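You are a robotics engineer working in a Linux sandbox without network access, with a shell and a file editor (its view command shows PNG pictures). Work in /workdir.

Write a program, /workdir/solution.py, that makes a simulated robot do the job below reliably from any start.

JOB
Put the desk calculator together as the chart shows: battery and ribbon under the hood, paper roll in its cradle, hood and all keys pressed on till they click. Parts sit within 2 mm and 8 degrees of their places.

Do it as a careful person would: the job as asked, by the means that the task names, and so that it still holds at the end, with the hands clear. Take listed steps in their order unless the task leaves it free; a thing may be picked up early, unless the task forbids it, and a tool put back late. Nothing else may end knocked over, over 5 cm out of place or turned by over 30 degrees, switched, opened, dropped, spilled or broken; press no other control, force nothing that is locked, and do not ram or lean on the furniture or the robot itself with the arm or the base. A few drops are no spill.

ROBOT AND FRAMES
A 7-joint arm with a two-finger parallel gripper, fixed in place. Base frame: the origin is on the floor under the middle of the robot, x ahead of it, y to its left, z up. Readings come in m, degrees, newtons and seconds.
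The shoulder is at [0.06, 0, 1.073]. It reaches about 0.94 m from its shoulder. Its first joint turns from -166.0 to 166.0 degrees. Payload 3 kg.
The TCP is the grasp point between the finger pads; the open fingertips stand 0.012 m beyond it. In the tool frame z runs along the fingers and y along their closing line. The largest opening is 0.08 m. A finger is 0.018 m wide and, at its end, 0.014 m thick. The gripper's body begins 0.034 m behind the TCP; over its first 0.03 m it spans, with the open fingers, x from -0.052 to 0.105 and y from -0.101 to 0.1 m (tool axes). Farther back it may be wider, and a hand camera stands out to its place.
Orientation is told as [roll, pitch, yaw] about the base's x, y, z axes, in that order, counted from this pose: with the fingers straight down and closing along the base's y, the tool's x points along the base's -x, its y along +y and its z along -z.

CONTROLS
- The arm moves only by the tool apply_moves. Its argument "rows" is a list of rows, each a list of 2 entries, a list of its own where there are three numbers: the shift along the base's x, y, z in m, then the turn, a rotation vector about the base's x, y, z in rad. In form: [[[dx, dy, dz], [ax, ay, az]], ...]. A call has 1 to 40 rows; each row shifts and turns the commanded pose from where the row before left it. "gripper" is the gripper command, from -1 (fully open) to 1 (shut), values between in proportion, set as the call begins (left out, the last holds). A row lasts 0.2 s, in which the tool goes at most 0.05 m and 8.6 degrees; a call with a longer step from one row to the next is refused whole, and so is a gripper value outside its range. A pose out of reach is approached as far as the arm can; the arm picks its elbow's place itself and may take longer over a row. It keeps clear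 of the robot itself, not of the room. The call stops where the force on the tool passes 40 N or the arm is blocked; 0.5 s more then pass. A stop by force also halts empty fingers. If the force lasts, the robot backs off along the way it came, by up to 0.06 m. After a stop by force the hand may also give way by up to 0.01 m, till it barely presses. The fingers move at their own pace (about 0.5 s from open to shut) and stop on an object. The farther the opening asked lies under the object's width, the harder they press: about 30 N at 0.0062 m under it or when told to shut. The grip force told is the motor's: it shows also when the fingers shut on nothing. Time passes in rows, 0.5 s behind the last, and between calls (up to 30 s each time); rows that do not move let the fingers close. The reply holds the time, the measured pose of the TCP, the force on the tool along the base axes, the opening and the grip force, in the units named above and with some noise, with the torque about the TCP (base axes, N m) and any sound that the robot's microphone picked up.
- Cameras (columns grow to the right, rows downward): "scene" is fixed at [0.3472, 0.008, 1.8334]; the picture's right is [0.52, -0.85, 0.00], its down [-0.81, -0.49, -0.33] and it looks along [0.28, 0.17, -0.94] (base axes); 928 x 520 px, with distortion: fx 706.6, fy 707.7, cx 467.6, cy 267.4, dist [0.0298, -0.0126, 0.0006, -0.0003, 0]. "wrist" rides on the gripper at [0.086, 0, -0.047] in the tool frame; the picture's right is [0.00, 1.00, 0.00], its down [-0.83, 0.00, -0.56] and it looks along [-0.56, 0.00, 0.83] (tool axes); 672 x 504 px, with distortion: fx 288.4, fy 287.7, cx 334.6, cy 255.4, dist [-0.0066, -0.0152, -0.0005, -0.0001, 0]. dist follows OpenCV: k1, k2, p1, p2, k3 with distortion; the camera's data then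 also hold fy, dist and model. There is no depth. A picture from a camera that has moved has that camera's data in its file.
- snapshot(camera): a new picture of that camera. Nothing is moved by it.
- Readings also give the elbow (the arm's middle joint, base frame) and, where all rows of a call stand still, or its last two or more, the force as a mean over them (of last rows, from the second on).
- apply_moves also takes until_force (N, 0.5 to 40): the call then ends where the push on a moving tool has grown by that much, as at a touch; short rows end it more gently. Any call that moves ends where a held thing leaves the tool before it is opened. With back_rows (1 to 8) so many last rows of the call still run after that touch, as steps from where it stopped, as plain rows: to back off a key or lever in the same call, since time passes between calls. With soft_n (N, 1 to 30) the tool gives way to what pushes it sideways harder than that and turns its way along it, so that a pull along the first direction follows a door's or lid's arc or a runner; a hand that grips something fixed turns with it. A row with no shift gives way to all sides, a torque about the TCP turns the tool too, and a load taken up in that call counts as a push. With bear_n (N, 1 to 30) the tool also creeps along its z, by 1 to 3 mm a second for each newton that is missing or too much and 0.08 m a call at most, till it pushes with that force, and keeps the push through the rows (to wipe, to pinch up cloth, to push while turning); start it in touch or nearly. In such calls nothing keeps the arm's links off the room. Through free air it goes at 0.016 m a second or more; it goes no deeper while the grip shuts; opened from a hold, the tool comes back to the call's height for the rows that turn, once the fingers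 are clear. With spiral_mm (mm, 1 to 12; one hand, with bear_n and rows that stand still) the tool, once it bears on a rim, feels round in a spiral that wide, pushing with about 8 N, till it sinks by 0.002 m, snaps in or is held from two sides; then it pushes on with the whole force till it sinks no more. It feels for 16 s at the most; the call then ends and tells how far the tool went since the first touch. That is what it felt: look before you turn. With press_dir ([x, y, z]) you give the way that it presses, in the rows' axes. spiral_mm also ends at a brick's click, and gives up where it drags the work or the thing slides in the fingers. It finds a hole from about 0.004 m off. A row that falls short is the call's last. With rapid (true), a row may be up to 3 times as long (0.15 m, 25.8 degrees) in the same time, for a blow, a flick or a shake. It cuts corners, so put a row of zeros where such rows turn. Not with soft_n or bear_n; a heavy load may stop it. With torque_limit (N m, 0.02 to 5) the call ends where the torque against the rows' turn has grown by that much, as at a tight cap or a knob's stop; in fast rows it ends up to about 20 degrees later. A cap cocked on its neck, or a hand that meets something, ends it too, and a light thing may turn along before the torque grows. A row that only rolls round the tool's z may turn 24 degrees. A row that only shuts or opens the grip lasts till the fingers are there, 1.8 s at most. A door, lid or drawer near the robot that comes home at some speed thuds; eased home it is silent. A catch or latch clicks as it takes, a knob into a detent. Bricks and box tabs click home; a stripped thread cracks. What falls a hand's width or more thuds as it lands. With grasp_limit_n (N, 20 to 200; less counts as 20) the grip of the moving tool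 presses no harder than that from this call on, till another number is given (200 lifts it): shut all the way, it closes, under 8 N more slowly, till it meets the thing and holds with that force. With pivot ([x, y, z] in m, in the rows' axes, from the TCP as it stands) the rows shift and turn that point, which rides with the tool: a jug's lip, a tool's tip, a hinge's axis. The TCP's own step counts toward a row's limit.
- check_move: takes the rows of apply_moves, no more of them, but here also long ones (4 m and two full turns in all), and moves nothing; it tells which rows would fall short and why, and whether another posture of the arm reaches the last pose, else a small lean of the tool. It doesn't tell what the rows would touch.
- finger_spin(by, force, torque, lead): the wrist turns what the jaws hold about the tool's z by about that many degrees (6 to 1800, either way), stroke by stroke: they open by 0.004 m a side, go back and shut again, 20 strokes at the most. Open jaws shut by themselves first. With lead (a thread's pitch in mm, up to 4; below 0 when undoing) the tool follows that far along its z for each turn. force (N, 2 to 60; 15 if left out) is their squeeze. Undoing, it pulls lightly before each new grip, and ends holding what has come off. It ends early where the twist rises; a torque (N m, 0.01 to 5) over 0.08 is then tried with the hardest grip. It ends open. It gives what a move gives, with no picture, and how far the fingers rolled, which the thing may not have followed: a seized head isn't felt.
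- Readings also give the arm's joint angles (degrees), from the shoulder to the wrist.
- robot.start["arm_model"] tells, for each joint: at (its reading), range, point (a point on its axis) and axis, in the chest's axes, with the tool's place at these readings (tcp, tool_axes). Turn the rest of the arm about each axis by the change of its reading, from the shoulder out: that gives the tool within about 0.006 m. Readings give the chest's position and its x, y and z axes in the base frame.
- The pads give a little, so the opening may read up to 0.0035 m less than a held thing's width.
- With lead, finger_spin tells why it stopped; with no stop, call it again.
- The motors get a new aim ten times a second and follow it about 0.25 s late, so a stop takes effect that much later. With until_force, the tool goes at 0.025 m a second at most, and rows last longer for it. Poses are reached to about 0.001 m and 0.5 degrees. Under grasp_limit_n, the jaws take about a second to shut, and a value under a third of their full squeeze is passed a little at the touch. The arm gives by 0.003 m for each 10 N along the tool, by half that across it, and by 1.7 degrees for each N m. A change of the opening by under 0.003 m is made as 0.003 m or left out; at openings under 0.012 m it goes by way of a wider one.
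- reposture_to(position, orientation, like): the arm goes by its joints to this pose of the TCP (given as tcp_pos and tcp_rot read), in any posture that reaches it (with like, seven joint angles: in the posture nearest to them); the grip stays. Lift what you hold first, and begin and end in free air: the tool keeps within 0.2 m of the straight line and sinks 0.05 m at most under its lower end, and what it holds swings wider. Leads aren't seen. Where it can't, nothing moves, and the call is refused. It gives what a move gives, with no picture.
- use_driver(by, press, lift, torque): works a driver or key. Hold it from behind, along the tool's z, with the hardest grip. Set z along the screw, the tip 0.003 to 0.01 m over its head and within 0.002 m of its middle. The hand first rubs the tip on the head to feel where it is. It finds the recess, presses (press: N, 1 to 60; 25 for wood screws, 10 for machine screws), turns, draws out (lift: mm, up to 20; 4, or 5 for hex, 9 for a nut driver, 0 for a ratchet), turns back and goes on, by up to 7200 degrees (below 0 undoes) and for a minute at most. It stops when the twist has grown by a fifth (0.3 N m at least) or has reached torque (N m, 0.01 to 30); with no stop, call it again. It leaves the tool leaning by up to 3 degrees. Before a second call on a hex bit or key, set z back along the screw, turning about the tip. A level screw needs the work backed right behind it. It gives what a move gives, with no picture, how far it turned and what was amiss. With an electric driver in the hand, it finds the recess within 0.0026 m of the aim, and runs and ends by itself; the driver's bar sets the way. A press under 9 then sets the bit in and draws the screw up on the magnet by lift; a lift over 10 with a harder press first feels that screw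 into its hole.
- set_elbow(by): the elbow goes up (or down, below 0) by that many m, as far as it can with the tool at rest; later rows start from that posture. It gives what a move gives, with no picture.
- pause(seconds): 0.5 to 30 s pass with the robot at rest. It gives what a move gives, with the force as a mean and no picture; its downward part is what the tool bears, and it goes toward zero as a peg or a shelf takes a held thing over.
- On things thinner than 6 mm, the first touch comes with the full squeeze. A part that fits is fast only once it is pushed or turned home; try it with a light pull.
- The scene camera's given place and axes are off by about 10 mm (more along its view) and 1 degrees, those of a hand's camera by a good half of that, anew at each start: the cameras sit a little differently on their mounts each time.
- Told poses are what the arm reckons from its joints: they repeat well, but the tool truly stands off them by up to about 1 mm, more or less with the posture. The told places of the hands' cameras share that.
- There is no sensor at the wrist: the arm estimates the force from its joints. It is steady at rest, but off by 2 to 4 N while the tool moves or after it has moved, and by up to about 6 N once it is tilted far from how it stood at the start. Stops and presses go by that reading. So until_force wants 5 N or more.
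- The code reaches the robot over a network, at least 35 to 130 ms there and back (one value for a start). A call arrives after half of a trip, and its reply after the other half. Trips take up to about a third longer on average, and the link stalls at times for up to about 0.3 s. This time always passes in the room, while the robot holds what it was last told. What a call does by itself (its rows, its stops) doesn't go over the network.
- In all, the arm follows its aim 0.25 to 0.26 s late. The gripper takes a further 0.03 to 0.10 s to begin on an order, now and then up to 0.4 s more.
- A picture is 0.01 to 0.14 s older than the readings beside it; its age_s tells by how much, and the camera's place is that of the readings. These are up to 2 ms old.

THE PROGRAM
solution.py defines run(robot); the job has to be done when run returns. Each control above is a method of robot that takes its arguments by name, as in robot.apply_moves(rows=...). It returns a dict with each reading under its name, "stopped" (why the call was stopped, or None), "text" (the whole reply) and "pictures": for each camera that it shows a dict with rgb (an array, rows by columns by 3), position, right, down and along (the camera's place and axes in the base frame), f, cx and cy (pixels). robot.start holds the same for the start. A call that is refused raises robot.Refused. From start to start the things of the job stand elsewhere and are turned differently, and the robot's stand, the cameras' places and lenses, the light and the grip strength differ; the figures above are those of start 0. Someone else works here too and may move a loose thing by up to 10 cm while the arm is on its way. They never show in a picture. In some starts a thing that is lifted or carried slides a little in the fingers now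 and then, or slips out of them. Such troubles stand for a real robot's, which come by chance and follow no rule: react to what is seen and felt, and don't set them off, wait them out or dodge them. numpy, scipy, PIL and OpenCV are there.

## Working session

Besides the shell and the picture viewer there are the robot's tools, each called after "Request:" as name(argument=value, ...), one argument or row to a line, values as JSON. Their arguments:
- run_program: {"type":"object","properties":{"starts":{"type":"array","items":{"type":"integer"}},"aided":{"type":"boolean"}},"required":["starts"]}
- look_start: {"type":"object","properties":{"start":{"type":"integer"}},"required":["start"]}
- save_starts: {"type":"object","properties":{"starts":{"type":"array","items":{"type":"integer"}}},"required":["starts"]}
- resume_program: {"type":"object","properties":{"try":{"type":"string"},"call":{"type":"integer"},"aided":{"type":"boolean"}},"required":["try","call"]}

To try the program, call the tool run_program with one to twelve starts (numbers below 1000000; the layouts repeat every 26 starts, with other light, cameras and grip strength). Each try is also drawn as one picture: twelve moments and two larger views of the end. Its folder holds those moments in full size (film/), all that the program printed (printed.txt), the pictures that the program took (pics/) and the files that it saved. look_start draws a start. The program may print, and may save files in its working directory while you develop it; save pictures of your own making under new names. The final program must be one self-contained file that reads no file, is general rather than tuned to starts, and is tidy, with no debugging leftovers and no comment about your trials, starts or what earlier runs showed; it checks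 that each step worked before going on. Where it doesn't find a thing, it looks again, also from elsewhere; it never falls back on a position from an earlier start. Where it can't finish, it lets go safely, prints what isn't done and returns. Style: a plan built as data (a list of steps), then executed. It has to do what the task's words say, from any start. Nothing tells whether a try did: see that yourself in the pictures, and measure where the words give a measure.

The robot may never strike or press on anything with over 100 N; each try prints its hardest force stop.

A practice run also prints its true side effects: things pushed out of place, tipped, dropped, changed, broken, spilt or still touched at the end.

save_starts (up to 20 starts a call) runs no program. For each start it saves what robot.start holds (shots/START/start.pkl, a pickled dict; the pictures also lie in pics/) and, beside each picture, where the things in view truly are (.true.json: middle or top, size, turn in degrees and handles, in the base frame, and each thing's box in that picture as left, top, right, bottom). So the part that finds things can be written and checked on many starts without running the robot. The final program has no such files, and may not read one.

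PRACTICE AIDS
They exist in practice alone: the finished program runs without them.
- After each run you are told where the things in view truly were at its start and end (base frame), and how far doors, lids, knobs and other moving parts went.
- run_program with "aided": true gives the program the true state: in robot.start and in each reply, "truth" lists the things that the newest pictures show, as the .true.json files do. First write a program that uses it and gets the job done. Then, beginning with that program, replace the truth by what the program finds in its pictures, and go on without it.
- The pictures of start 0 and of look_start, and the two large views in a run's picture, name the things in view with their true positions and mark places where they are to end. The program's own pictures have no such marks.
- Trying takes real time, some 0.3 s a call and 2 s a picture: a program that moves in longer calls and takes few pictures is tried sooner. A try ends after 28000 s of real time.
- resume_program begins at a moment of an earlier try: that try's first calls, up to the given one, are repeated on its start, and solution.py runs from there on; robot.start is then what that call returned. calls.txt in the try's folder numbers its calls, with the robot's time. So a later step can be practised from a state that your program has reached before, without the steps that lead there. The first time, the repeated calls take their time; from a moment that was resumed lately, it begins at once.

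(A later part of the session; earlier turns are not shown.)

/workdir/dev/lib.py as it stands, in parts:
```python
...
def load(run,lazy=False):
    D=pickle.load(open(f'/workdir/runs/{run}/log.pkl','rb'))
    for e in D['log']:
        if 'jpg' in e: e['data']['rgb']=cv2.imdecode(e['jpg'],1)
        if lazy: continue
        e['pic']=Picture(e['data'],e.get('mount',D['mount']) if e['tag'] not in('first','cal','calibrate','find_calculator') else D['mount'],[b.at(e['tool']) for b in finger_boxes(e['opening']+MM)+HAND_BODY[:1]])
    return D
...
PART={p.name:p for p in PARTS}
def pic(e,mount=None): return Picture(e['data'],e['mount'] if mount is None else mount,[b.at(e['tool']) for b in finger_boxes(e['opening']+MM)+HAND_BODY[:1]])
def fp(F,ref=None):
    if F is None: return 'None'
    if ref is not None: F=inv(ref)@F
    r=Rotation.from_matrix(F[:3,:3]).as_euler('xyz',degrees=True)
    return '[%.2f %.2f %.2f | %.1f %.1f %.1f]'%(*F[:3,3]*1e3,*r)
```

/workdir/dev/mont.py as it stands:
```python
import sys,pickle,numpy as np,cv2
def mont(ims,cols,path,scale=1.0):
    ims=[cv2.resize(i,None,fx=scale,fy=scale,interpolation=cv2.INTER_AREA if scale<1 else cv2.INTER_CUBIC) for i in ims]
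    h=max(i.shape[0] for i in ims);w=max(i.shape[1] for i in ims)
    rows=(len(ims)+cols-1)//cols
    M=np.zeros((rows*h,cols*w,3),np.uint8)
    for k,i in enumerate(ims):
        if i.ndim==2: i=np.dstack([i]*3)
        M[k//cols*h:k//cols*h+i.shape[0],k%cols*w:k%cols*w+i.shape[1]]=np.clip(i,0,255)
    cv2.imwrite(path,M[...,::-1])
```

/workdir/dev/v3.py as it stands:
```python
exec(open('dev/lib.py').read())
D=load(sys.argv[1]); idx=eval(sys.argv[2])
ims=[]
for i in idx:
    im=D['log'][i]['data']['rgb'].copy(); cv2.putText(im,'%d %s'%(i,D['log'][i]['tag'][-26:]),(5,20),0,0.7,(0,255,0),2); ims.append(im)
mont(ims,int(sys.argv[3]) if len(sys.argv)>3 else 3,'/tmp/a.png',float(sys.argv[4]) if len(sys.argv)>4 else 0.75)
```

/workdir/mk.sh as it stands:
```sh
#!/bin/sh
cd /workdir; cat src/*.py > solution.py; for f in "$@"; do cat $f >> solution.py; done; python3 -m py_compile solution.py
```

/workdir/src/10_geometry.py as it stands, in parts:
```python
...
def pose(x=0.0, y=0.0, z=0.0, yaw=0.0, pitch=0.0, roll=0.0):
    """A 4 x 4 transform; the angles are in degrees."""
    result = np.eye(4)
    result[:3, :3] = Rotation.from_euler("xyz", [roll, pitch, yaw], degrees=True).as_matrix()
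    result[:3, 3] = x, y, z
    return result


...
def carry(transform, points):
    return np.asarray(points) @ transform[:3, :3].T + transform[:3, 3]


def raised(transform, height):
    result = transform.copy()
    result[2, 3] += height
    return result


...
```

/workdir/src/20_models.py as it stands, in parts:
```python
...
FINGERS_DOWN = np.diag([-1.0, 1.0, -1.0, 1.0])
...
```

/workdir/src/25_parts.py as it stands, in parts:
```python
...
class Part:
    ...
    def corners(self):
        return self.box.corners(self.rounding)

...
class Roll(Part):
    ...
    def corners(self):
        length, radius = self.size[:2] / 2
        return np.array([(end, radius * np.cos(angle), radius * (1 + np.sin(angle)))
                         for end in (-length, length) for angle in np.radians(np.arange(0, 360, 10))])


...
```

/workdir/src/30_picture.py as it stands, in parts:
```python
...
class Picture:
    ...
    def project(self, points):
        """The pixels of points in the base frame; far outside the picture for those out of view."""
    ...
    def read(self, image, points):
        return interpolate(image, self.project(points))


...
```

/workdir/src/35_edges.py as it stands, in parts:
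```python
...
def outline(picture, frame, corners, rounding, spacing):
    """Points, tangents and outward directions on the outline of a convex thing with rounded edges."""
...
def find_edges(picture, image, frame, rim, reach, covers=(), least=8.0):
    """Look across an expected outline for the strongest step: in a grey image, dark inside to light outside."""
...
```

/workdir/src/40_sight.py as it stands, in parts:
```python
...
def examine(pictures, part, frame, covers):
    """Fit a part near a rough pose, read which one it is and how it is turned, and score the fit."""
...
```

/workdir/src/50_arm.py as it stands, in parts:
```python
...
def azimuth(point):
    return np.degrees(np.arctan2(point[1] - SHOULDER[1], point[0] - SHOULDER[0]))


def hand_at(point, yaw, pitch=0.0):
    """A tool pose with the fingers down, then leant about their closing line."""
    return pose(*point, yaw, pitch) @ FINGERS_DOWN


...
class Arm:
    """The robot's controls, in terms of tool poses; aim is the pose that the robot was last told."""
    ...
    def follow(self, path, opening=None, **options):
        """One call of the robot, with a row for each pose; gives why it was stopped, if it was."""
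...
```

View /tmp/a.png

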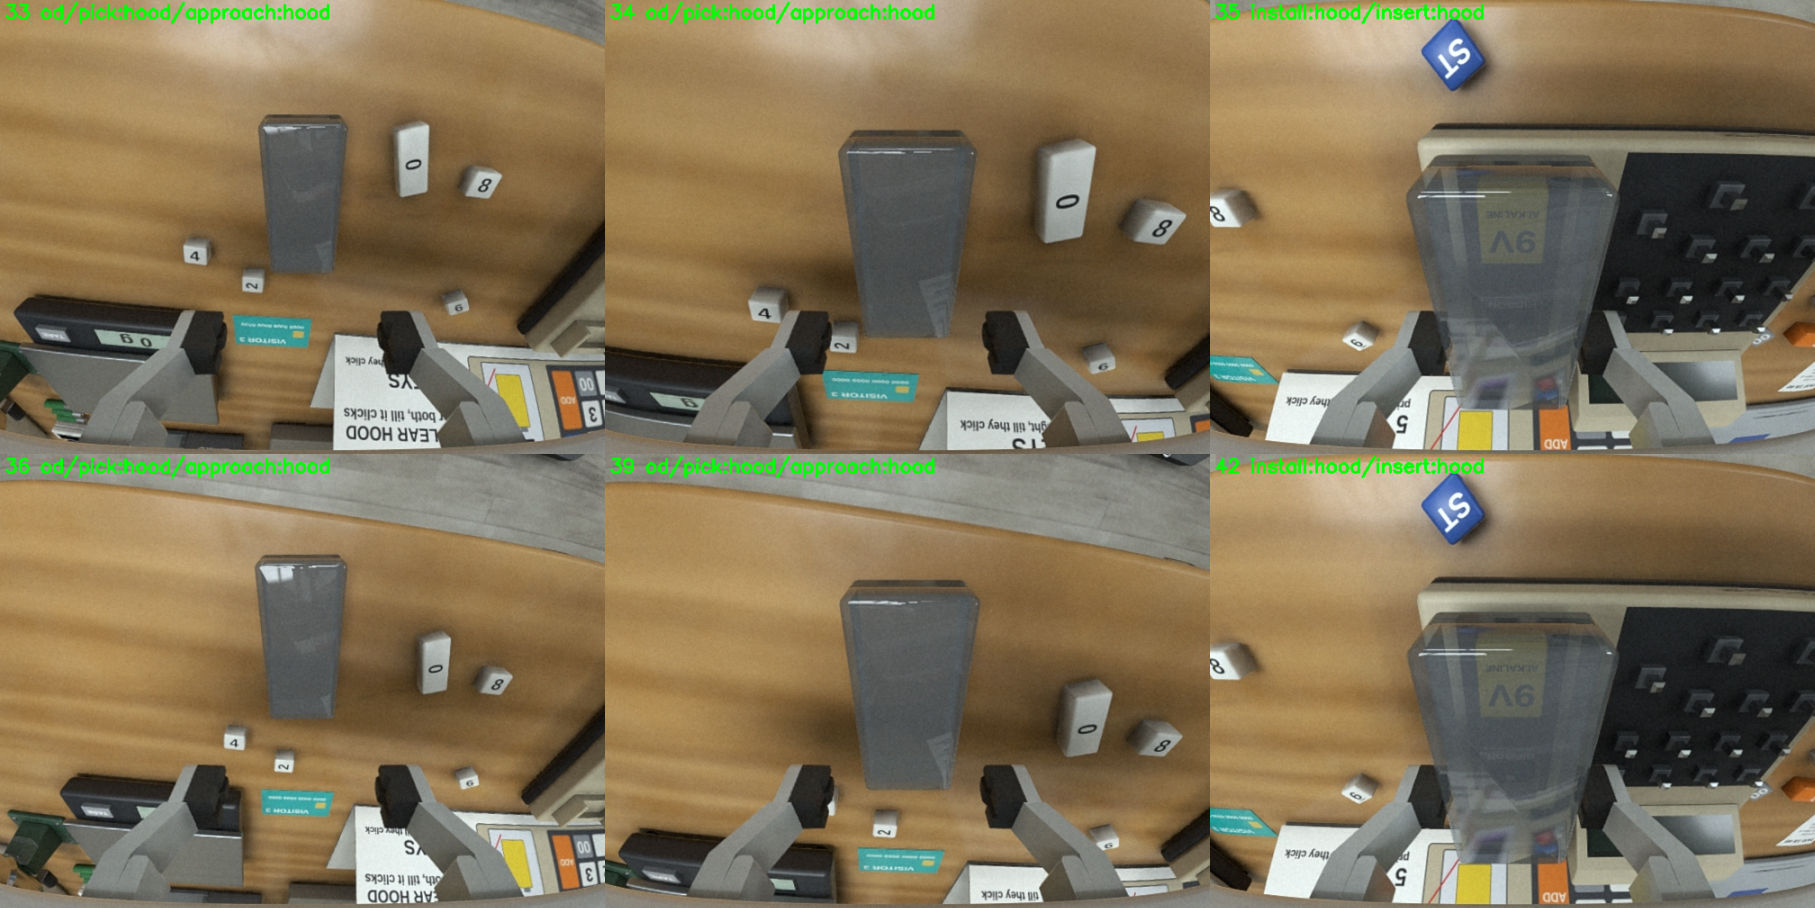

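```bash
cd /workdir; cat dev/t8.py; cat > dev/h1.py <<'E'
exec(open('dev/lib.py').read())
D=load(sys.argv[1],True); part=PART['hood']
ims=[]
for i in eval(sys.argv[2]):
    e=D['log'][i]; e['data']['rgb']=cv2.imdecode(e['jpg'],1); P=pic(e)
    F0=D['log'][i+1]['lying'].get('hood',e['lying'].get('hood'))
    s=examine([P],part,F0,[])
    F=s.frame
    print(i,round(s.score,2),fp(F))
    uv=P.project(carry(F,part.box.corners())); c=uv.mean(0); S=4; h=130 if np.ptp(uv[:,1])>180 else 100
    M=np.float32([[S,0,-S*(c[0]-h*0.7)],[0,S,-S*(c[1]-h)]]); 
    im=cv2.warpAffine(e['data']['rgb'],M,(int(2*h*S*.7),2*h*S),flags=cv2.INTER_CUBIC)
    rim=outline(P,F,part.hull,part.rounding,part.size.sum()/30)
    E=find_edges(P,P.off_wood,F,rim,5)
    for p in P.project(carry(F,rim[0])): cv2.circle(im,tuple(np.int32(M@np.r_[p,1])),2,(0,255,0),-1)
    for p in E.pixels: cv2.circle(im,tuple(np.int32(M@np.r_[p,1])),2,(255,0,0),-1)
    ims.append(cv2.resize(im,(630,900)))
mont(ims,3,'/tmp/a.png',1)
E
python3 dev/h1.py 010_start0 "[33,34,39]"
```

```text
exec(open('dev/lib.py').read())
D=load(sys.argv[1],True); L=D['log']; ims=[]
for i,e in enumerate(L):
    if e['held'] and len(e['held'])<4:
        part=PART[e['held']]; P=pic(e); F=e['tool']@inv(e['hold'])
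        axes=np.abs(e['hold'][:3,:3]); lee=np.r_[axes@[3*MM,0.3*MM,3*MM],axes@[0.01,0.2,0.01]]
        G,s=fit_part([P],part,F,leeway=lee,reaches=(8,4,2))
        c=P.project(carry(F,[0,0,0.008])); Z=3
        A=np.array([[Z,0,130-Z*c[0]],[0,Z,140-Z*c[1]]]); im=cv2.warpAffine(P.rgb*1.3,A,(260,280),flags=cv2.INTER_CUBIC)
        for X,col in ((F,(0,255,0)),(G,(255,0,0))):
            pts=carry(X,outline(P,X,part.hull,part.rounding,1.7*MM)[0]); pts=np.r_[pts[P.sees(pts)],carry(X,part.face[np.abs(part.shades)>0.62])] if X is F else pts
            for u,v in P.project(pts)@A[:,:2].T+A[:,2]: cv2.circle(im,(int(round(u)),int(round(v))),1,col,-1)
        d=inv(e['tool'])@raised(G,0.014)[:,3]-inv(e['tool'])@raised(F,0.014)[:,3]
        cv2.putText(im,'%s %.1f %.1f %.1f s%.2f'%(part.name,*d[:3]*1e3,s),(3,14),0,0.5,(0,255,255),1)
        ims.append(im)
mont(ims[:24],6,'/tmp/a.png')
33 0.77 [854.22 -21.12 780.58 | 0.0 -0.0 142.2]
34 0.75 [855.28 -19.54 780.76 | 0.0 -0.0 142.1]
39 0.79 [844.54 -77.91 780.74 | 0.0 -0.0 142.3]
```

View /tmp/a.png

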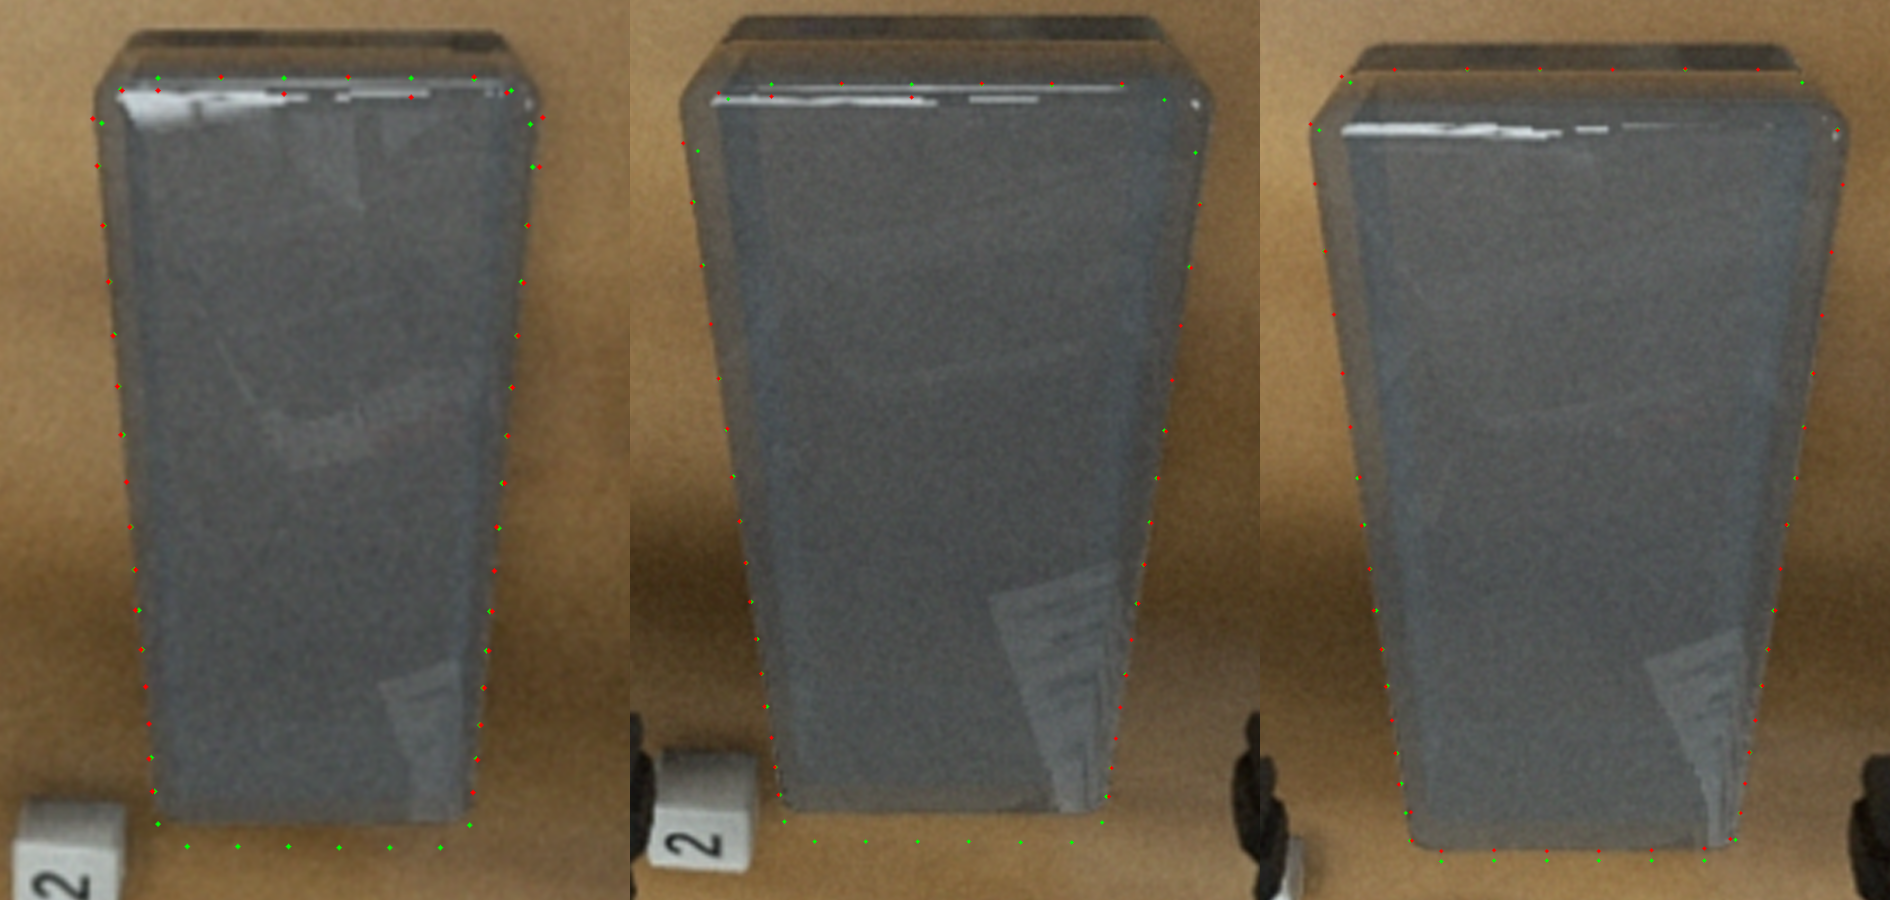

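```bash
cd /workdir; sed -n 366,420p runs/010_start0/dev.txt | cut -c1-170; echo; sed -n 610,630p runs/010_start13/dev.txt | cut -c1-170; echo;  sed -n 750,770p runs/010_start13/dev.txt | cut -c1-170; echo; sed -n 645,663p runs/010_start0/dev.txt | cut -c1-170; python3 dev/v3.py 010_start13 "[40,41,42]" 3 0.8
```

```text
   approach:8 real 394
     -> plan_grip ('[0.00 0.00 21.10 | 0.0 0.0 0.0]', True, 31)
   #204 t329 n28 op31  [174.84 -53.10 121.46 | 0.2 0.2 -179.9] e(0.5 1.7 -0.1) w31.1 F(-2 1 1)  
   #205 look 60
     -> notice 6:0.95 8:0.88 ST:0.93
   #206 t332 n6   [234.17 -54.22 50.56 | 0.1 -0.2 179.7] e(-0.1 0.7 -0.4) w31.1 F(0 1 0)  
   #207 look 61
     -> examine ('8', np.float64(0.91), '[-0.06 0.20 0.38 | 0.1 -0.0 0.2]')
     -> examine ('8', np.float64(0.95), '[0.03 0.15 -0.04 | 0.0 0.1 0.4]')
   #208 t333 n1   [234.60 -53.81 38.06 | 0.1 -0.2 179.7] e(0.3 1.3 -0.3) w31.1 F(-0 0 0)  
   #209 t335 n6  uf [234.67 -54.33 20.96 | 0.1 -0.2 179.7] e(0.3 0.8 -0.4) w31.1 F(-0 2 1)  
   #210 t336 n1 op0  [234.60 -54.26 21.06 | 0.2 0.3 179.7] e(0.3 0.9 -0.3) w17.8 F(-0 1 1)  
     -> pick [-0.26 0.00 20.85 | 0.0 0.0 0.0] from [742.47 40.16 780.55 | 0.2 -0.1 134.5]
  insert:8 real 407
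   #211 t343 n29   [-52.54 4.16 85.37 | 0.1 0.3 0.2] e(0.7 1.1 -0.5) w17.8 F(-0 -1 -1)  
   #212 look 62
     -> fit_calculator ('[0.11 0.23 0.05 | 0.0 -0.0 -0.0]', 0.99, 107)
     -> fit_part ('[0.61 -0.02 0.56 | 0.1 2.8 0.2]', 1.0, np.float64(0.85))
     -> slide 1.01
   #213 t344 n1   [-52.15 3.93 75.06 | -0.0 -0.1 -0.1] e(1.1 0.9 0.2) w17.8 F(0 1 0)  
   #214 t346 n10  uf [-52.65 3.85 69.36 | -0.0 -0.1 -0.1] e(0.6 0.8 6.5) w17.8 F(-1 0 2)  TOUCH
   #215 t347 n6  uf [-53.22 4.56 68.96 | -0.0 -0.1 -0.1] e(-0.6 0.7 6.1) w17.8 F(-1 -0 1)  TOUCH
   #216 t349 n6  uf [-53.15 4.63 68.96 | -0.0 -0.1 -0.1] e(0.1 0.1 6.1) w17.8 F(-1 -0 0)  TOUCH
     TROUBLE insert:8 the 8 does not go in
     TROUBLE install:8 the 8 does not go in
 recover real 429
   #217 t350 n2   [-52.49 4.47 98.16 | -0.0 -0.1 -0.1] e(0.6 0.9 -0.8) w17.8 F(0 -0 -1)  
  set_down real 430
   #218 t356 n29   [229.71 -52.77 32.82 | 0.1 -0.1 179.5] e(0.2 -0.8 0.0) w17.8 F(0 0 0)  
   #219 t358 n8  uf [229.77 -52.57 21.02 | 0.2 -0.1 179.5] e(0.3 -0.5 0.7) w17.8 F(0 0 3)  
   #220 t360 n1 op28  [229.56 -52.79 19.82 | 0.2 -0.1 179.5] e(0.1 -0.8 -0.5) w28.0 F(0 -0 2)  
   #221 t361 n3   [229.74 -52.72 60.12 | 0.1 -0.1 179.5] e(0.2 -0.8 -0.2) w28.0 F(-2 0 -2)  
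 install:8 real 445
  pick:8 real 445
   approach:8 real 445
     -> plan_grip ('[0.00 0.00 21.10 | 0.0 0.0 0.0]', True, 31)
   #222 t363 n6 op31  [168.62 -51.75 121.27 | 0.1 -0.1 179.5] e(-0.7 -0.2 0.1) w30.8 F(0 -0 -0)  
   #223 look 63
     -> notice 8:0.88 6:0.94 ST:0.92
   #224 t365 n6   [229.80 -53.23 50.32 | 0.1 -0.1 179.5] e(0.2 -0.9 -0.5) w30.8 F(0 0 -0)  
   #225 look 64
     -> examine ('8', np.float64(0.89), '[-0.13 0.05 0.80 | 0.1 -0.0 -0.0]')
     -> examine ('8', np.float64(0.91), '[0.14 0.03 -0.12 | 0.1 0.0 0.0]')
   #226 t366 n1   [230.14 -52.90 38.62 | 0.1 -0.0 179.5] e(0.5 -0.5 0.0) w30.8 F(-1 -0 1)  
   #227 t368 n6  uf [230.05 -52.57 21.02 | 0.1 -0.2 180.0] e(0.4 -0.2 -0.6) w30.8 F(-2 1 1)  
   #228 t369 n1 op0  [229.98 -52.50 21.22 | 0.1 -0.2 180.0] e(0.3 -0.1 -0.4) w17.8 F(-2 1 1)  
     -> pick [-0.32 0.00 20.74 | 0.0 0.0 0.0] from [741.34 45.49 781.06 | 0.2 -0.1 134.5]
  insert:8 real 454
   #229 t376 n29   [-53.98 2.11 85.37 | -0.0 0.1 0.4] e(-0.7 -0.9 -0.4) w17.8 F(-1 -0 -1)  
   #230 look 65
     -> fit_calculator ('[0.15 -0.17 0.04 | 0.0 -0.0 0.0]', 0.99, 107)
     -> fit_part ('[0.31 -0.15 0.50 | 0.3 2.3 0.0]', 0.83, np.float64(0.85))
     -> slide 0.77
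   #231 t377 n1   [-53.68 2.56 74.45 | 0.1 -0.0 -0.1] e(-0.4 -0.5 -0.3) w17.8 F(-0 0 2)  
   #232 t379 n9  uf [-53.90 2.76 68.55 | -0.0 0.1 -0.1] e(-0.6 -0.2 5.8) w17.8 F(0 0 0)  TOUCH

   #344 t604 n6   [188.58 -97.67 50.08 | 0.4 -0.1 95.8] e(-0.0 -0.2 -0.3) w31.2 F(-0 -2 0)  
   #345 look 109
     -> examine ('ST', np.float64(0.88), '[-0.21 0.19 1.14 | 0.2 -0.1 -0.4]')
     -> examine ('ST', np.float64(0.96), '[0.07 0.21 -0.02 | 0.1 0.0 0.4]')
   #346 t606 n1   [189.07 -97.31 38.48 | -0.1 -0.1 95.3] e(0.7 0.3 0.0) w31.2 F(-2 -2 0)  
   #347 t608 n6  uf [188.93 -97.59 21.28 | -0.1 -0.1 95.3] e(0.6 0.0 -0.2) w31.2 F(0 -1 0)  
   #348 t608 n1 op0  [188.93 -97.59 21.38 | -0.1 -0.2 95.3] e(0.6 0.0 -0.1) w17.6 F(0 -1 0)  
     -> pick [-0.03 0.00 21.01 | 0.0 0.0 0.0] from [608.99 43.98 780.79 | 0.3 -0.2 50.3]
  insert:ST real 742
   #349 t613 n18   [3.55 -24.94 85.68 | 0.0 -0.1 0.2] e(0.6 0.1 -0.3) w17.6 F(0 -2 -1)  
   #350 look 110
     -> fit_calculator ('[0.04 0.18 -0.36 | -0.0 -0.0 0.0]', 1.0, 61)
     -> fit_part ('[0.01 -0.48 0.38 | 0.4 1.0 0.5]', 0.95, np.float64(0.9))
     -> slide 0.65
   #351 t614 n1   [4.00 -24.62 74.34 | -0.1 -0.2 -0.2] e(1.0 0.4 -0.7) w17.6 F(-0 -2 0)  
   #352 t616 n6  uf [3.29 -24.76 69.44 | 0.0 -0.1 -0.2] e(0.3 0.2 1.4) w17.6 F(-1 -2 2)  
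   #353 t617 n2  uf [3.22 -24.69 69.24 | -0.1 0.0 -0.2] e(-0.1 0.1 1.2) w17.6 F(-3 -0 2)  
   #354 t618 n2  uf [3.22 -24.55 69.24 | 0.0 0.0 -0.2] e(0.0 0.1 1.2) w17.6 F(-3 0 2)  
     TROUBLE insert:ST the ST does not go in
     TROUBLE install:ST the ST does not go in
 recover real 756

   #423 t722 n6   [-188.08 -67.34 50.57 | -0.1 -0.1 76.3] e(0.6 -0.2 -0.6) w31.2 F(-1 -1 -1)  
   #424 look 124
     -> examine ('3', np.float64(0.94), '[-0.10 0.14 0.72 | 0.2 -0.0 0.2]')
     -> examine ('3', np.float64(0.98), '[0.21 0.09 -0.16 | 0.0 0.0 -0.1]')
   #425 t723 n1   [-188.31 -67.00 38.47 | -0.1 -0.1 76.3] e(0.6 0.2 -0.4) w31.2 F(0 -1 -0)  
   #426 t725 n6  uf [-188.61 -66.87 22.07 | 0.3 0.2 76.3] e(0.3 0.4 0.2) w31.2 F(-1 -1 -0)  
   #427 t726 n1 op0  [-188.68 -66.79 22.17 | 0.4 0.1 76.3] e(0.2 0.4 0.3) w17.6 F(-1 -1 -1)  
     -> pick [0.47 0.00 21.38 | 0.0 0.0 0.0] from [363.83 332.36 780.82 | 0.2 -0.1 31.3]
  insert:3 real 890
   #428 t730 n16   [-24.66 -52.14 86.61 | -0.1 0.1 -0.3] e(-0.2 0.8 0.2) w17.6 F(1 -2 2)  
   #429 look 125
     -> fit_calculator ('[-0.13 -0.27 -0.17 | 0.0 0.0 0.0]', 1.0, 66)
     -> fit_part ('[0.15 -0.34 0.06 | 0.1 1.2 0.4]', 1.0, np.float64(0.89))
     -> slide 0.42
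   #430 t731 n1   [-24.09 -52.79 75.07 | -0.0 0.1 -0.2] e(0.4 0.2 -0.3) w17.6 F(-1 -2 1)  
   #431 t733 n6  uf [-24.09 -52.22 69.77 | -0.1 0.1 -0.2] e(0.4 0.8 1.9) w17.6 F(-2 -2 2)  TOUCH
   #432 t734 n3  uf [-24.31 -51.30 69.47 | -0.2 0.3 -0.2] e(-0.2 0.9 1.6) w17.6 F(-6 -1 7)  
   #433 t735 n2  uf [-24.23 -51.09 69.67 | -0.3 0.3 -0.2] e(0.1 0.2 1.8) w17.6 F(-6 -2 6)  
     TROUBLE insert:3 the 3 does not go in
     TROUBLE install:3 the 3 does not go in
 recover real 904

   #351 t560 n11 op31  [-294.75 123.78 121.36 | -0.2 0.0 51.4] e(-0.6 0.3 0.3) w31.1 F(1 -0 -1)  
   #352 look 87
     -> notice 00:0.85 3:0.85 1:0.97 ADD:0.95
   #353 t563 n6   [-330.84 75.53 51.20 | -0.1 0.0 49.9] e(0.1 0.1 -0.1) w31.1 F(1 1 -0)  
   #354 look 88
     -> examine ('1', np.float64(0.97), '[-0.05 -0.05 0.24 | 0.1 0.1 0.2]')
     -> examine ('1', np.float64(0.96), '[-0.09 -0.06 0.09 | 0.1 0.1 0.1]')
   #355 t565 n1   [-331.21 75.72 39.10 | -0.1 0.0 49.9] e(-0.2 0.4 0.5) w31.1 F(-1 0 0)  
   #356 t567 n6  uf [-331.37 75.41 21.30 | -0.1 0.0 49.9] e(-0.4 0.2 -0.3) w31.1 F(-1 -0 2)  
   #357 t568 n1 op0  [-331.37 75.41 21.30 | -0.1 0.0 50.4] e(-0.4 0.2 -0.3) w17.8 F(-1 -0 2)  
     -> pick [-0.13 0.00 20.85 | 0.0 0.0 0.0] from [436.97 533.12 780.85 | 0.1 0.1 5.0]
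  insert:1 real 699
   #358 t572 n17   [-81.01 -52.71 86.00 | 0.1 -0.0 0.1] e(0.1 0.2 0.1) w17.8 F(0 0 -0)  
   #359 look 89
     -> fit_calculator ('[-0.27 -0.20 0.05 | 0.0 -0.0 -0.0]', 0.98, 65)
     -> fit_part ('[-0.37 0.02 -2.14 | 0.4 2.7 0.5]', 0.95, np.float64(0.87))
     -> slide 1.74
     TROUBLE insert:1 the 1 slid in the fingers
     TROUBLE install:1 the 1 slid in the fingers
```

View /tmp/a.png

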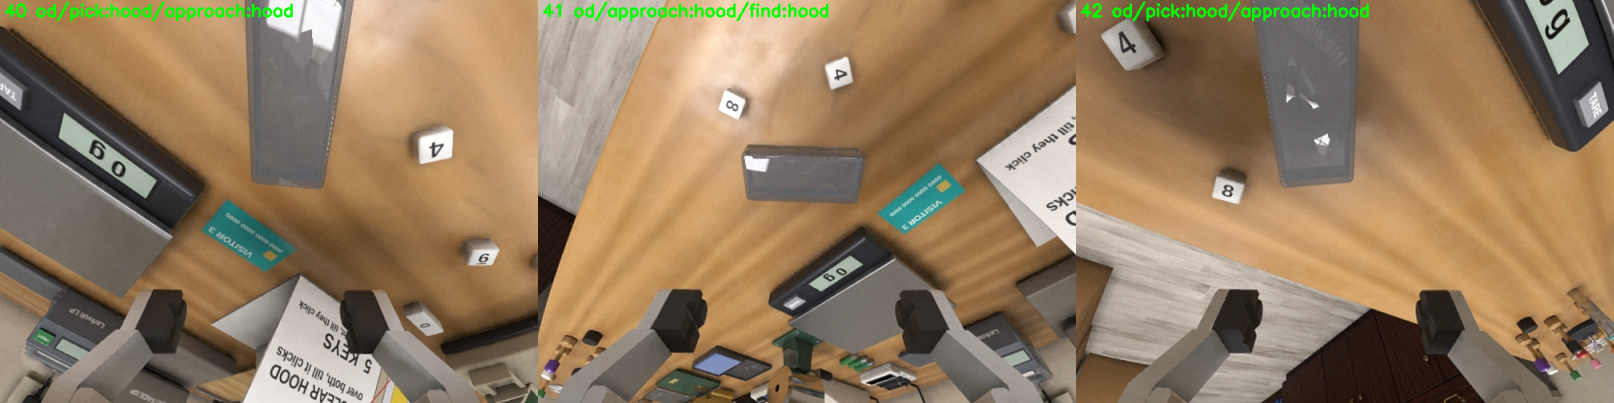

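```bash
cd /workdir; sed -n 200,222p runs/010_start0/calls.txt | cut -c1-400; python3 - <<'E'
exec(open('dev/lib.py').read())
D=load('010_start0',True)
for e in D['log'][55:90]:
    T=e['tool']; r=Rotation.from_matrix((T@FINGERS_DOWN)[:3,:3])
    print(np.round(T[:3,3]*1e3,1),np.round(r.as_euler('xyz',degrees=True),2),np.round(np.degrees(r.as_rotvec()),2))
E
```

```text
200 319.5 s apply_moves
201 321.2 s apply_moves
202 322.6 s apply_moves
203 322.9 s snapshot
204 329.4 s apply_moves
205 329.5 s snapshot
206 331.8 s apply_moves
207 332.0 s snapshot
208 333.3 s apply_moves
209 335.1 s apply_moves
210 336.2 s apply_moves
211 342.6 s apply_moves
212 342.7 s snapshot
213 343.6 s apply_moves
214 345.9 s apply_moves
215 347.4 s apply_moves
216 348.9 s apply_moves
217 349.9 s apply_moves
218 356.3 s apply_moves
219 358.5 s apply_moves
220 359.6 s apply_moves
221 360.8 s apply_moves
222 362.6 s apply_moves
[708.8 245.5 916.5] [-0.  -0.2 44.9] [ 0.08 -0.19 44.9 ]
[370.6 454.7 902.1] [   0.2    0.  -141.9] [ 9.000e-02 -2.500e-01 -1.419e+02]
[417.8 491.7 831.4] [   0.2    0.  -141.9] [ 9.000e-02 -2.500e-01 -1.419e+02]
[561.9 308.  866.5] [  0.2   0.  -44.9] [  0.19  -0.08 -44.9 ]
[561.8 306.2 891.8] [ -0.1   0.1 -45.4] [ -0.06   0.13 -45.4 ]
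[701.9  83.7 901.8] [1.000e-01 2.000e-01 1.349e+02] [ -0.19   0.22 134.9 ]
[743.   40.9 830.9] [  0.   -0.2 134.5] [ 2.300e-01 -1.000e-01  1.345e+02]
[582.3 285.4 865.8] [  0.2   0.3 -45. ] [  0.31   0.21 -45.  ]
[698.6  89.2 901.8] [ 0.000e+00 -1.000e-01  1.343e+02] [ 1.200e-01 -5.000e-02  1.343e+02]
[740.8  44.8 830.9] [ 0.000e+00 -1.000e-01  1.343e+02] [ 1.200e-01 -5.000e-02  1.343e+02]
[580.  285.1 865.8] [  0.1   0.  -44.8] [ 9.00e-02 -4.00e-02 -4.48e+01]
[581.  285.3 891.5] [ -0.1   0.1 -45.3] [ -0.06   0.13 -45.3 ]
[384.7 412.6 901.7] [0.000e+00 1.000e-01 1.196e+02] [-1.000e-01  6.000e-02  1.196e+02]
[415.  361.1 831.8] [0.000e+00 1.000e-01 1.202e+02] [-1.000e-01  6.000e-02  1.202e+02]
[601.1 263.5 866.8] [-1.000e-01  2.000e-01  1.348e+02] [-2.800e-01 -2.000e-02  1.348e+02]
[601.7 265.6 891.6] [ -0.2   0.2 134.8] [ -0.33  -0.14 134.8 ]
[450.7 364.3 902. ] [ 0.000e+00 -1.000e-01  1.341e+02] [ 1.200e-01 -5.000e-02  1.341e+02]
[492.8 321.8 830.9] [0.000e+00 1.000e-01 1.338e+02] [-1.200e-01  5.000e-02  1.338e+02]
[621.4 244.1 866.1] [-0.1 -0.1 45.1] [-0.06 -0.13 45.1 ]
[621.  245.1 894.1] [ 0.  -0.1 44.7] [ 4.00e-02 -9.00e-02  4.47e+01]
[460.6 337.2 901.5] [ 0.1 -0.  37.6] [1.00e-01 3.00e-02 3.76e+01]
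[412.8 300.6 832.4] [ 0.2  0.2 37. ] [ 0.13  0.26 37.  ]
[561.2 264.9 866.4] [ 0.  0. 45.] [ 0.  0. 45.]
[561.6 264.8 891.8] [ 0.  0. 45.] [ 0.  0. 45.]
[741.5 167.8 901.2] [-1.000e-01  2.000e-01  1.691e+02] [-3.100e-01 -1.200e-01  1.691e+02]
[800.8 157.2 831. ] [0.000e+00 1.000e-01 1.691e+02] [-1.500e-01  1.000e-02  1.691e+02]
[580.  246.9 866.8] [  0.3  -0.2 -45.2] [  0.21  -0.31 -45.2 ]
[580.2 246.3 897.4] [ -0.1  -0.1 -45.2] [ -0.13  -0.06 -45.2 ]
[597.7 151.5 901.2] [-0.1 -0.1 82. ] [-1.0e-02 -1.5e-01  8.2e+01]
[589.   91.2 831.1] [-0.2  0.  81.2] [-0.17 -0.14 81.2 ]
[601.9 226.7 867.2] [ 0.  -0.1 44.6] [ 4.00e-02 -9.00e-02  4.46e+01]
[601.6 225.9 891.5] [ 0.  -0.1 44.6] [ 4.00e-02 -9.00e-02  4.46e+01]
[496.7 541.6 901.9] [-0.2 -0.1  6.2] [-0.19 -0.11  6.2 ]
[437.2 533.2 831.6] [-0.1 -0.1  4.7] [-0.1 -0.1  4.7]
[522.3 265.6 866.5] [  0.2  -0.1 -45.1] [  0.15  -0.17 -45.1 ]
```

```bash
cd /workdir; grep -E "^   #.* t[0-9]+ " runs/010_start0/dev.txt | sed -n 150,260p | sed -E 's/\[[^]]*\]//' | cut -c1-100
```

```text
   #214 t346 n10  uf  e(0.6 0.8 6.5) w17.8 F(-1 0 2)  TOUCH
   #215 t347 n6  uf  e(-0.6 0.7 6.1) w17.8 F(-1 -0 1)  TOUCH
   #216 t349 n6  uf  e(0.1 0.1 6.1) w17.8 F(-1 -0 0)  TOUCH
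   #217 t350 n2    e(0.6 0.9 -0.8) w17.8 F(0 -0 -1)  
   #218 t356 n29    e(0.2 -0.8 0.0) w17.8 F(0 0 0)  
   #219 t358 n8  uf  e(0.3 -0.5 0.7) w17.8 F(0 0 3)  
   #220 t360 n1 op28   e(0.1 -0.8 -0.5) w28.0 F(0 -0 2)  
   #221 t361 n3    e(0.2 -0.8 -0.2) w28.0 F(-2 0 -2)  
   #222 t363 n6 op31   e(-0.7 -0.2 0.1) w30.8 F(0 -0 -0)  
   #224 t365 n6    e(0.2 -0.9 -0.5) w30.8 F(0 0 -0)  
   #226 t366 n1    e(0.5 -0.5 0.0) w30.8 F(-1 -0 1)  
   #227 t368 n6  uf  e(0.4 -0.2 -0.6) w30.8 F(-2 1 1)  
   #228 t369 n1 op0   e(0.3 -0.1 -0.4) w17.8 F(-2 1 1)  
   #229 t376 n29    e(-0.7 -0.9 -0.4) w17.8 F(-1 -0 -1)  
   #231 t377 n1    e(-0.4 -0.5 -0.3) w17.8 F(-0 0 2)  
   #232 t379 n9  uf  e(-0.6 -0.2 5.8) w17.8 F(0 0 0)  TOUCH
   #233 t381 n5  uf  e(-0.5 0.2 0.8) w17.8 F(-1 1 1)  TOUCH
   #234 t382 n1 op25   e(-0.6 0.2 0.0) w24.8 F(-1 1 1)  
   #235 t383 n2    e(-0.5 -0.3 -0.1) w24.8 F(-0 -0 -4)  
   #236 t384 n1 op0   e(-0.4 -0.2 -0.1) w0.0 F(-0 -0 -4)  
   #237 t386 n8  uf  e(-1.1 0.2 3.3) w0.0 F(0 -1 1)  TOUCH
   #238 t387 n5    e(-1.0 0.6 2.9) w0.0 F(-1 -2 7)  
   #239 t389 n5    e(-1.1 0.7 5.7) w0.0 F(-4 -4 14)  
   #240 t391 n5    e(-1.1 0.7 8.6) w0.0 F(-6 -5 20)  
   #241 t392 n5    e(-1.0 0.5 10.6) w0.0 F(-9 -5 24) snap 
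   #242 t394 n4    e(-0.6 0.1 -0.4) w0.0 F(-0 -0 -0)  
   #244 t400 n25 op31   e(0.3 -1.1 0.2) w31.1 F(-1 -0 -1)  
   #246 t403 n6    e(0.5 -0.4 0.1) w31.1 F(0 0 1)  
   #248 t404 n1    e(0.3 -0.0 0.1) w31.1 F(-1 1 3)  
   #249 t406 n6  uf  e(0.2 -0.0 0.0) w31.1 F(-1 2 2)  
   #250 t407 n1 op0   e(0.2 -0.0 0.1) w17.8 F(-1 1 2)  
   #251 t411 n14    e(0.9 -1.0 0.1) w17.8 F(-2 0 0)  
   #253 t412 n1    e(1.1 -0.1 0.2) w17.8 F(-0 -0 2)  
   #254 t414 n10  uf  e(0.3 0.3 5.1) w17.8 F(1 1 2)  TOUCH
   #255 t416 n5  uf  e(-0.1 -0.3 4.8) w17.8 F(-0 1 1)  TOUCH
   #256 t417 n5  uf  e(0.0 0.0 0.6) w17.8 F(-0 0 3)  
   #257 t419 n1 op25   e(0.1 0.2 -0.5) w24.8 F(-0 0 3)  
   #258 t420 n2    e(0.5 -0.3 -0.1) w24.8 F(-0 0 -0)  
   #259 t421 n1 op0   e(0.3 -0.2 -0.2) w0.0 F(-1 0 -1)  
   #260 t423 n8  uf  e(0.3 0.0 3.2) w0.0 F(-0 -2 1)  TOUCH
   #261 t424 n5    e(0.2 0.1 2.9) w0.0 F(-2 -3 7)  
   #262 t426 n5    e(0.3 0.2 5.8) w0.0 F(-5 -4 13)  
   #263 t428 n5    e(0.3 0.2 8.6) w0.0 F(-7 -6 19)  
   #264 t429 n5    e(0.0 -0.0 10.6) w0.0 F(-9 -5 23) snap 
   #265 t431 n4    e(-0.1 0.5 -0.2) w0.0 F(0 0 -0)  
   #267 t433 n8 op31   e(-0.1 -0.3 0.2) w31.1 F(0 0 -1)  
   #269 t436 n6    e(-0.0 0.3 -0.4) w31.1 F(-1 1 0)  
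   #271 t438 n1    e(0.3 0.3 0.7) w31.1 F(-1 1 1)  
   #272 t440 n6  uf  e(0.1 0.6 0.2) w31.1 F(-1 0 1)  
   #273 t441 n1 op0   e(0.0 0.5 0.2) w17.8 F(-1 -0 1)  
   #274 t445 n17    e(1.1 -0.6 -0.7) w17.8 F(-2 2 -1)  
   #276 t446 n1    e(0.0 -0.3 -0.2) w17.8 F(-1 -0 -1)  
   #277 t448 n6  uf  e(0.1 -0.2 0.2) w17.8 F(-1 0 2)  
   #278 t449 n1 op25   e(0.2 -0.3 0.2) w24.8 F(-1 0 1)  
   #279 t450 n2    e(0.0 -0.3 0.3) w24.8 F(-1 1 -0)  
   #280 t451 n1 op0   e(0.1 -0.3 0.3) w0.0 F(-1 1 -0)  
   #281 t453 n8  uf  e(0.4 -0.3 3.0) w0.0 F(-2 -0 2)  TOUCH
   #282 t454 n5    e(0.7 0.0 2.9) w0.0 F(-3 -1 7)  
   #283 t456 n5    e(0.9 0.3 5.7) w0.0 F(-6 -2 13)  
   #284 t458 n5    e(0.8 -0.4 7.9) w0.0 F(-6 -2 17) snap 
   #285 t459 n4    e(0.1 -0.3 -0.7) w0.0 F(-0 0 -1)  
   #287 t461 n2    e(0.1 -0.4 0.2) w0.0 F(1 1 -0)  
   #288 t462 n2    e(0.0 -0.3 0.1) w0.0 F(0 -1 -0)  
   #289 t463 n2    e(0.0 -0.5 -0.0) w0.0 F(-1 -1 -1)  
   #290 t466 n9 op31   e(0.2 -0.4 -0.2) w31.1 F(-1 0 -1)  
   #292 t469 n6    e(0.0 -0.4 0.6) w31.1 F(0 0 0)  
   #294 t470 n1    e(0.5 0.2 -0.0) w31.1 F(-0 -0 0)  
   #295 t472 n6  uf  e(0.0 -0.0 -0.2) w31.1 F(-1 -1 0)  
   #296 t473 n1 op0   e(0.0 -0.0 -0.2) w17.8 F(-1 -1 1)  
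   #297 t476 n12    e(-0.1 -0.7 -0.1) w17.8 F(-0 0 -0)  
   #299 t477 n1    e(-0.1 -0.4 0.2) w17.8 F(-0 -1 0)  
   #300 t480 n10  uf  e(-0.1 -0.2 0.7) w17.8 F(0 -0 2)  
   #301 t480 n1 op25   e(-0.2 -0.3 0.6) w24.8 F(0 -0 1)  
   #302 t482 n2    e(-0.0 -0.2 0.2) w24.8 F(-2 -1 -2)  
   #303 t483 n1 op0   e(-0.0 -0.2 0.3) w0.0 F(-2 -1 -2)  
   #304 t485 n8  uf  e(-0.4 -0.2 3.4) w0.0 F(-1 0 1)  TOUCH
   #305 t486 n5    e(-0.3 0.2 2.9) w0.0 F(-2 -1 7)  
   #306 t488 n5    e(-0.2 0.3 5.7) w0.0 F(-5 -2 14)  
   #307 t490 n5    e(-0.2 0.3 8.6) w0.0 F(-8 -4 20)  
   #308 t491 n5    e(-0.6 0.3 10.6) w0.0 F(-8 -3 25) snap 
   #309 t492 n4    e(0.3 -0.4 -0.1) w0.0 F(-1 -1 -1)  
   #311 t498 n20 op31   e(0.0 -0.8 -0.4) w31.1 F(-1 1 0)  
   #313 t500 n6    e(0.1 0.1 -0.3) w31.1 F(0 1 0)  
   #315 t501 n1    e(-0.0 -0.1 0.2) w31.1 F(-1 -0 0)  
   #316 t503 n6  uf  e(0.2 0.0 -0.1) w31.1 F(-1 1 2)  
   #317 t504 n1 op0   e(0.2 0.0 0.0) w17.8 F(-1 1 2)  
   #318 t513 n38    e(-1.7 0.0 0.3) w17.8 F(-0 0 -0)  
   #320 t514 n1    e(-1.7 0.8 -0.6) w17.8 F(-0 -1 0)  
   #321 t516 n6  uf  e(-1.1 0.0 -0.2) w17.8 F(-0 -1 2)  
   #322 t517 n1 op25   e(-1.0 0.1 -0.1) w24.8 F(-0 -1 2)  
   #323 t518 n2    e(-1.3 0.1 -0.4) w24.8 F(-2 0 -0)  
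   #324 t519 n1 op0   e(-1.0 0.1 -0.3) w0.0 F(-1 1 -0)  
   #325 t521 n8  uf  e(-1.1 0.4 3.3) w0.0 F(-0 -1 2)  TOUCH
   #326 t523 n5    e(-0.8 0.3 2.8) w0.0 F(-1 -1 7)  
   #327 t524 n5    e(-1.0 0.2 4.9) w0.0 F(-4 -2 12) snap 
   #328 t526 n4    e(-1.3 -0.4 -0.3) w0.0 F(0 -0 -1)  
   #330 t531 n20 op25   e(-0.8 1.3 -0.6) w24.8 F(-0 0 -0)  
   #332 t533 n6    e(-0.0 0.5 0.1) w24.8 F(-0 0 0)  
   #334 t535 n1    e(0.2 0.5 -0.1) w24.8 F(-0 1 2)  
   #335 t536 n6  uf  e(-0.3 0.7 0.2) w24.8 F(-1 0 1)  
   #336 t538 n1 op0   e(-0.3 0.7 0.3) w17.8 F(-1 0 1)  
   #337 t540 n11    e(-0.1 0.5 0.5) w17.8 F(-1 -0 -0)  
   #339 t542 n1    e(-0.1 0.7 0.3) w17.8 F(-2 0 -0)  
   #340 t544 n7  uf  e(-0.1 0.5 0.3) w17.8 F(-1 0 3)  
   #341 t545 n1 op25   e(-0.3 0.5 -0.6) w24.8 F(-0 0 1)  
   #342 t546 n2    e(-0.6 1.1 -0.5) w24.8 F(1 0 0)  
   #343 t547 n1 op0   e(0.4 0.5 -0.6) w0.0 F(1 -0 -0)  
   #344 t549 n8  uf  e(-0.0 0.7 2.9) w0.0 F(0 0 2)  TOUCH
   #345 t551 n5    e(0.0 0.7 2.9) w0.0 F(-2 -1 8)  
   #346 t552 n5    e(0.1 0.8 5.7) w0.0 F(-4 -2 14)  
   #347 t554 n5    e(0.1 0.8 8.5) w0.0 F(-6 -3 20)  
```

```bash
cd /workdir; cat > dev/exp1.py <<'E'

def run(robot):
    import pickle
    arm=Arm(robot); rng=np.random.default_rng(0); L=[]
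    def go(goal,settle,tag,stride=0.04,opening=None,**o):
        path=arm.path([goal],stride); path+=path[-1:]*settle
        for f in range(0,len(path),40): s=arm.follow(path[f:f+40],opening,**o)
        L.append((tag,arm.aim.copy(),arm.tool,arm.state['joint angles'],s))
    print(arm.state.keys())
    for k in range(26):
        p=np.array([rng.uniform(0.4,0.62),rng.uniform(-0.1,0.3),rng.uniform(1.0,1.05)])
        g=hand_at(p,azimuth(p)+rng.uniform(-100,190))
        go(g,2,'big')
        go(g,2,'rest')
        go(raised(g,-0.01),0,'down')
        go(raised(g,-0.02),1,'feel',stride=0.0015,until_force=8)
        for j in range(3): go(pose(*rng.uniform(-0.0004,0.0004,2),0)@raised(g,-0.02),1,'tiny')
    print(arm.state['text'])
    pickle.dump(L,open('exp.pkl','wb'))
E
./mk.sh dev/exp1.py
```

```text
(no output)
```

Request:
run_program(
  starts=[0],
  aided=true,
)

```text
start 0: the program ran to its end; ended at 301 s after 182 calls; force stops 0; side effects: none; picture: runs/011_start0/film.png
truly, at the start (base frame, m): desk calculator middle [0.615, 0.247, 0.813], turned -45.0 degrees; block battery middle [0.913, -0.118, 0.789], turned 123.0 degrees; ribbon cassette middle [0.733, 0.138, 0.789], turned -75.0 degrees; calculator paper roll middle [0.365, 0.435, 0.802], turned -60.0 degrees; seven keycap middle [0.417, 0.492, 0.787], turned -141.0 degrees; eight keycap middle [0.742, 0.042, 0.787], turned 135.0 degrees; nine keycap middle [0.414, 0.363, 0.787], turned -60.0 degrees; clear keycap middle [0.492, 0.323, 0.787], turned 44.0 degrees; four keycap middle [0.952, -0.039, 0.787], turned 132.0 degrees; five keycap middle [0.412, 0.302, 0.787], turned -52.0 degrees; six keycap middle [0.8, 0.159, 0.787], turned 169.0 degrees; subtotal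 keycap middle [0.588, 0.092, 0.787], turned -8.0 degrees; one keycap middle [0.436, 0.534, 0.787], turned 5.0 degrees; two keycap middle [0.937, 0.015, 0.787], turned -134.0 degrees; three keycap middle [0.501, 0.404, 0.787], turned -5.0 degrees; add keycap middle [0.52, 0.447, 0.787], turned -146.0 degrees
truly, at the end (base frame, m): desk calculator middle [0.615, 0.247, 0.813], turned -45.0 degrees; block battery middle [0.913, -0.118, 0.789], turned 123.0 degrees; ribbon cassette middle [0.733, 0.138, 0.789], turned -75.0 degrees; calculator paper roll middle [0.365, 0.435, 0.802], turned -60.0 degrees; seven keycap middle [0.417, 0.492, 0.787], turned -141.0 degrees; eight keycap middle [0.742, 0.042, 0.787], turned 135.0 degrees; nine keycap middle [0.414, 0.363, 0.787], turned -60.0 degrees; clear keycap middle [0.492, 0.323, 0.787], turned 44.0 degrees; four keycap middle [0.952, -0.039, 0.787], turned 132.0 degrees; five keycap middle [0.412, 0.302, 0.787], turned -52.0 degrees; six keycap middle [0.8, 0.159, 0.787], turned 169.0 degrees; subtotal keycap middle [0.588, 0.092, 0.787], turned -8.0 degrees; one keycap middle [0.436, 0.534, 0.787], turned 5.0 degrees; two keycap middle [0.937, 0.015, 0.787], turned -134.0 degrees; three keycap middle [0.501, 0.404, 0.787], turned -5.0 degrees; add keycap middle [0.52, 0.447, 0.787], turned -146.0 degrees
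dict_keys(['stopped', 'text', 'time_s', 'tcp_pos', 'tcp_rot', 'force', 'moment', 'width', 'grip_force', 'joint angles', 'elbow', 'chest position', 'chest axes', 'truth', 'pictures', 'arm_model'])
time_s: 301.2
tcp_pos: [0.4836, 0.0285, 1.0308]
tcp_rot: [0.0, -0.1, 130.9]
force: [-0.8, 0.7, 1.1]
moment: [0.05, -0.12, 0.09]
width: 0.0801
grip_force: 0.0
joint angles: [36.7, -21.6, -31.9, 144.4, -13.6, 55.0, -116.4]
elbow: [0.0452, -0.0661, 1.3929]
joints allow a turn about the tool's z of: [250.0, -130.0]
chest position: [-0.0001, 0.0001, 1.0731]
chest axes: [[1.0, 0.0, 0.0], [0.0, 1.0, 0.0], [0.0, 0.0, 1.0]]
```

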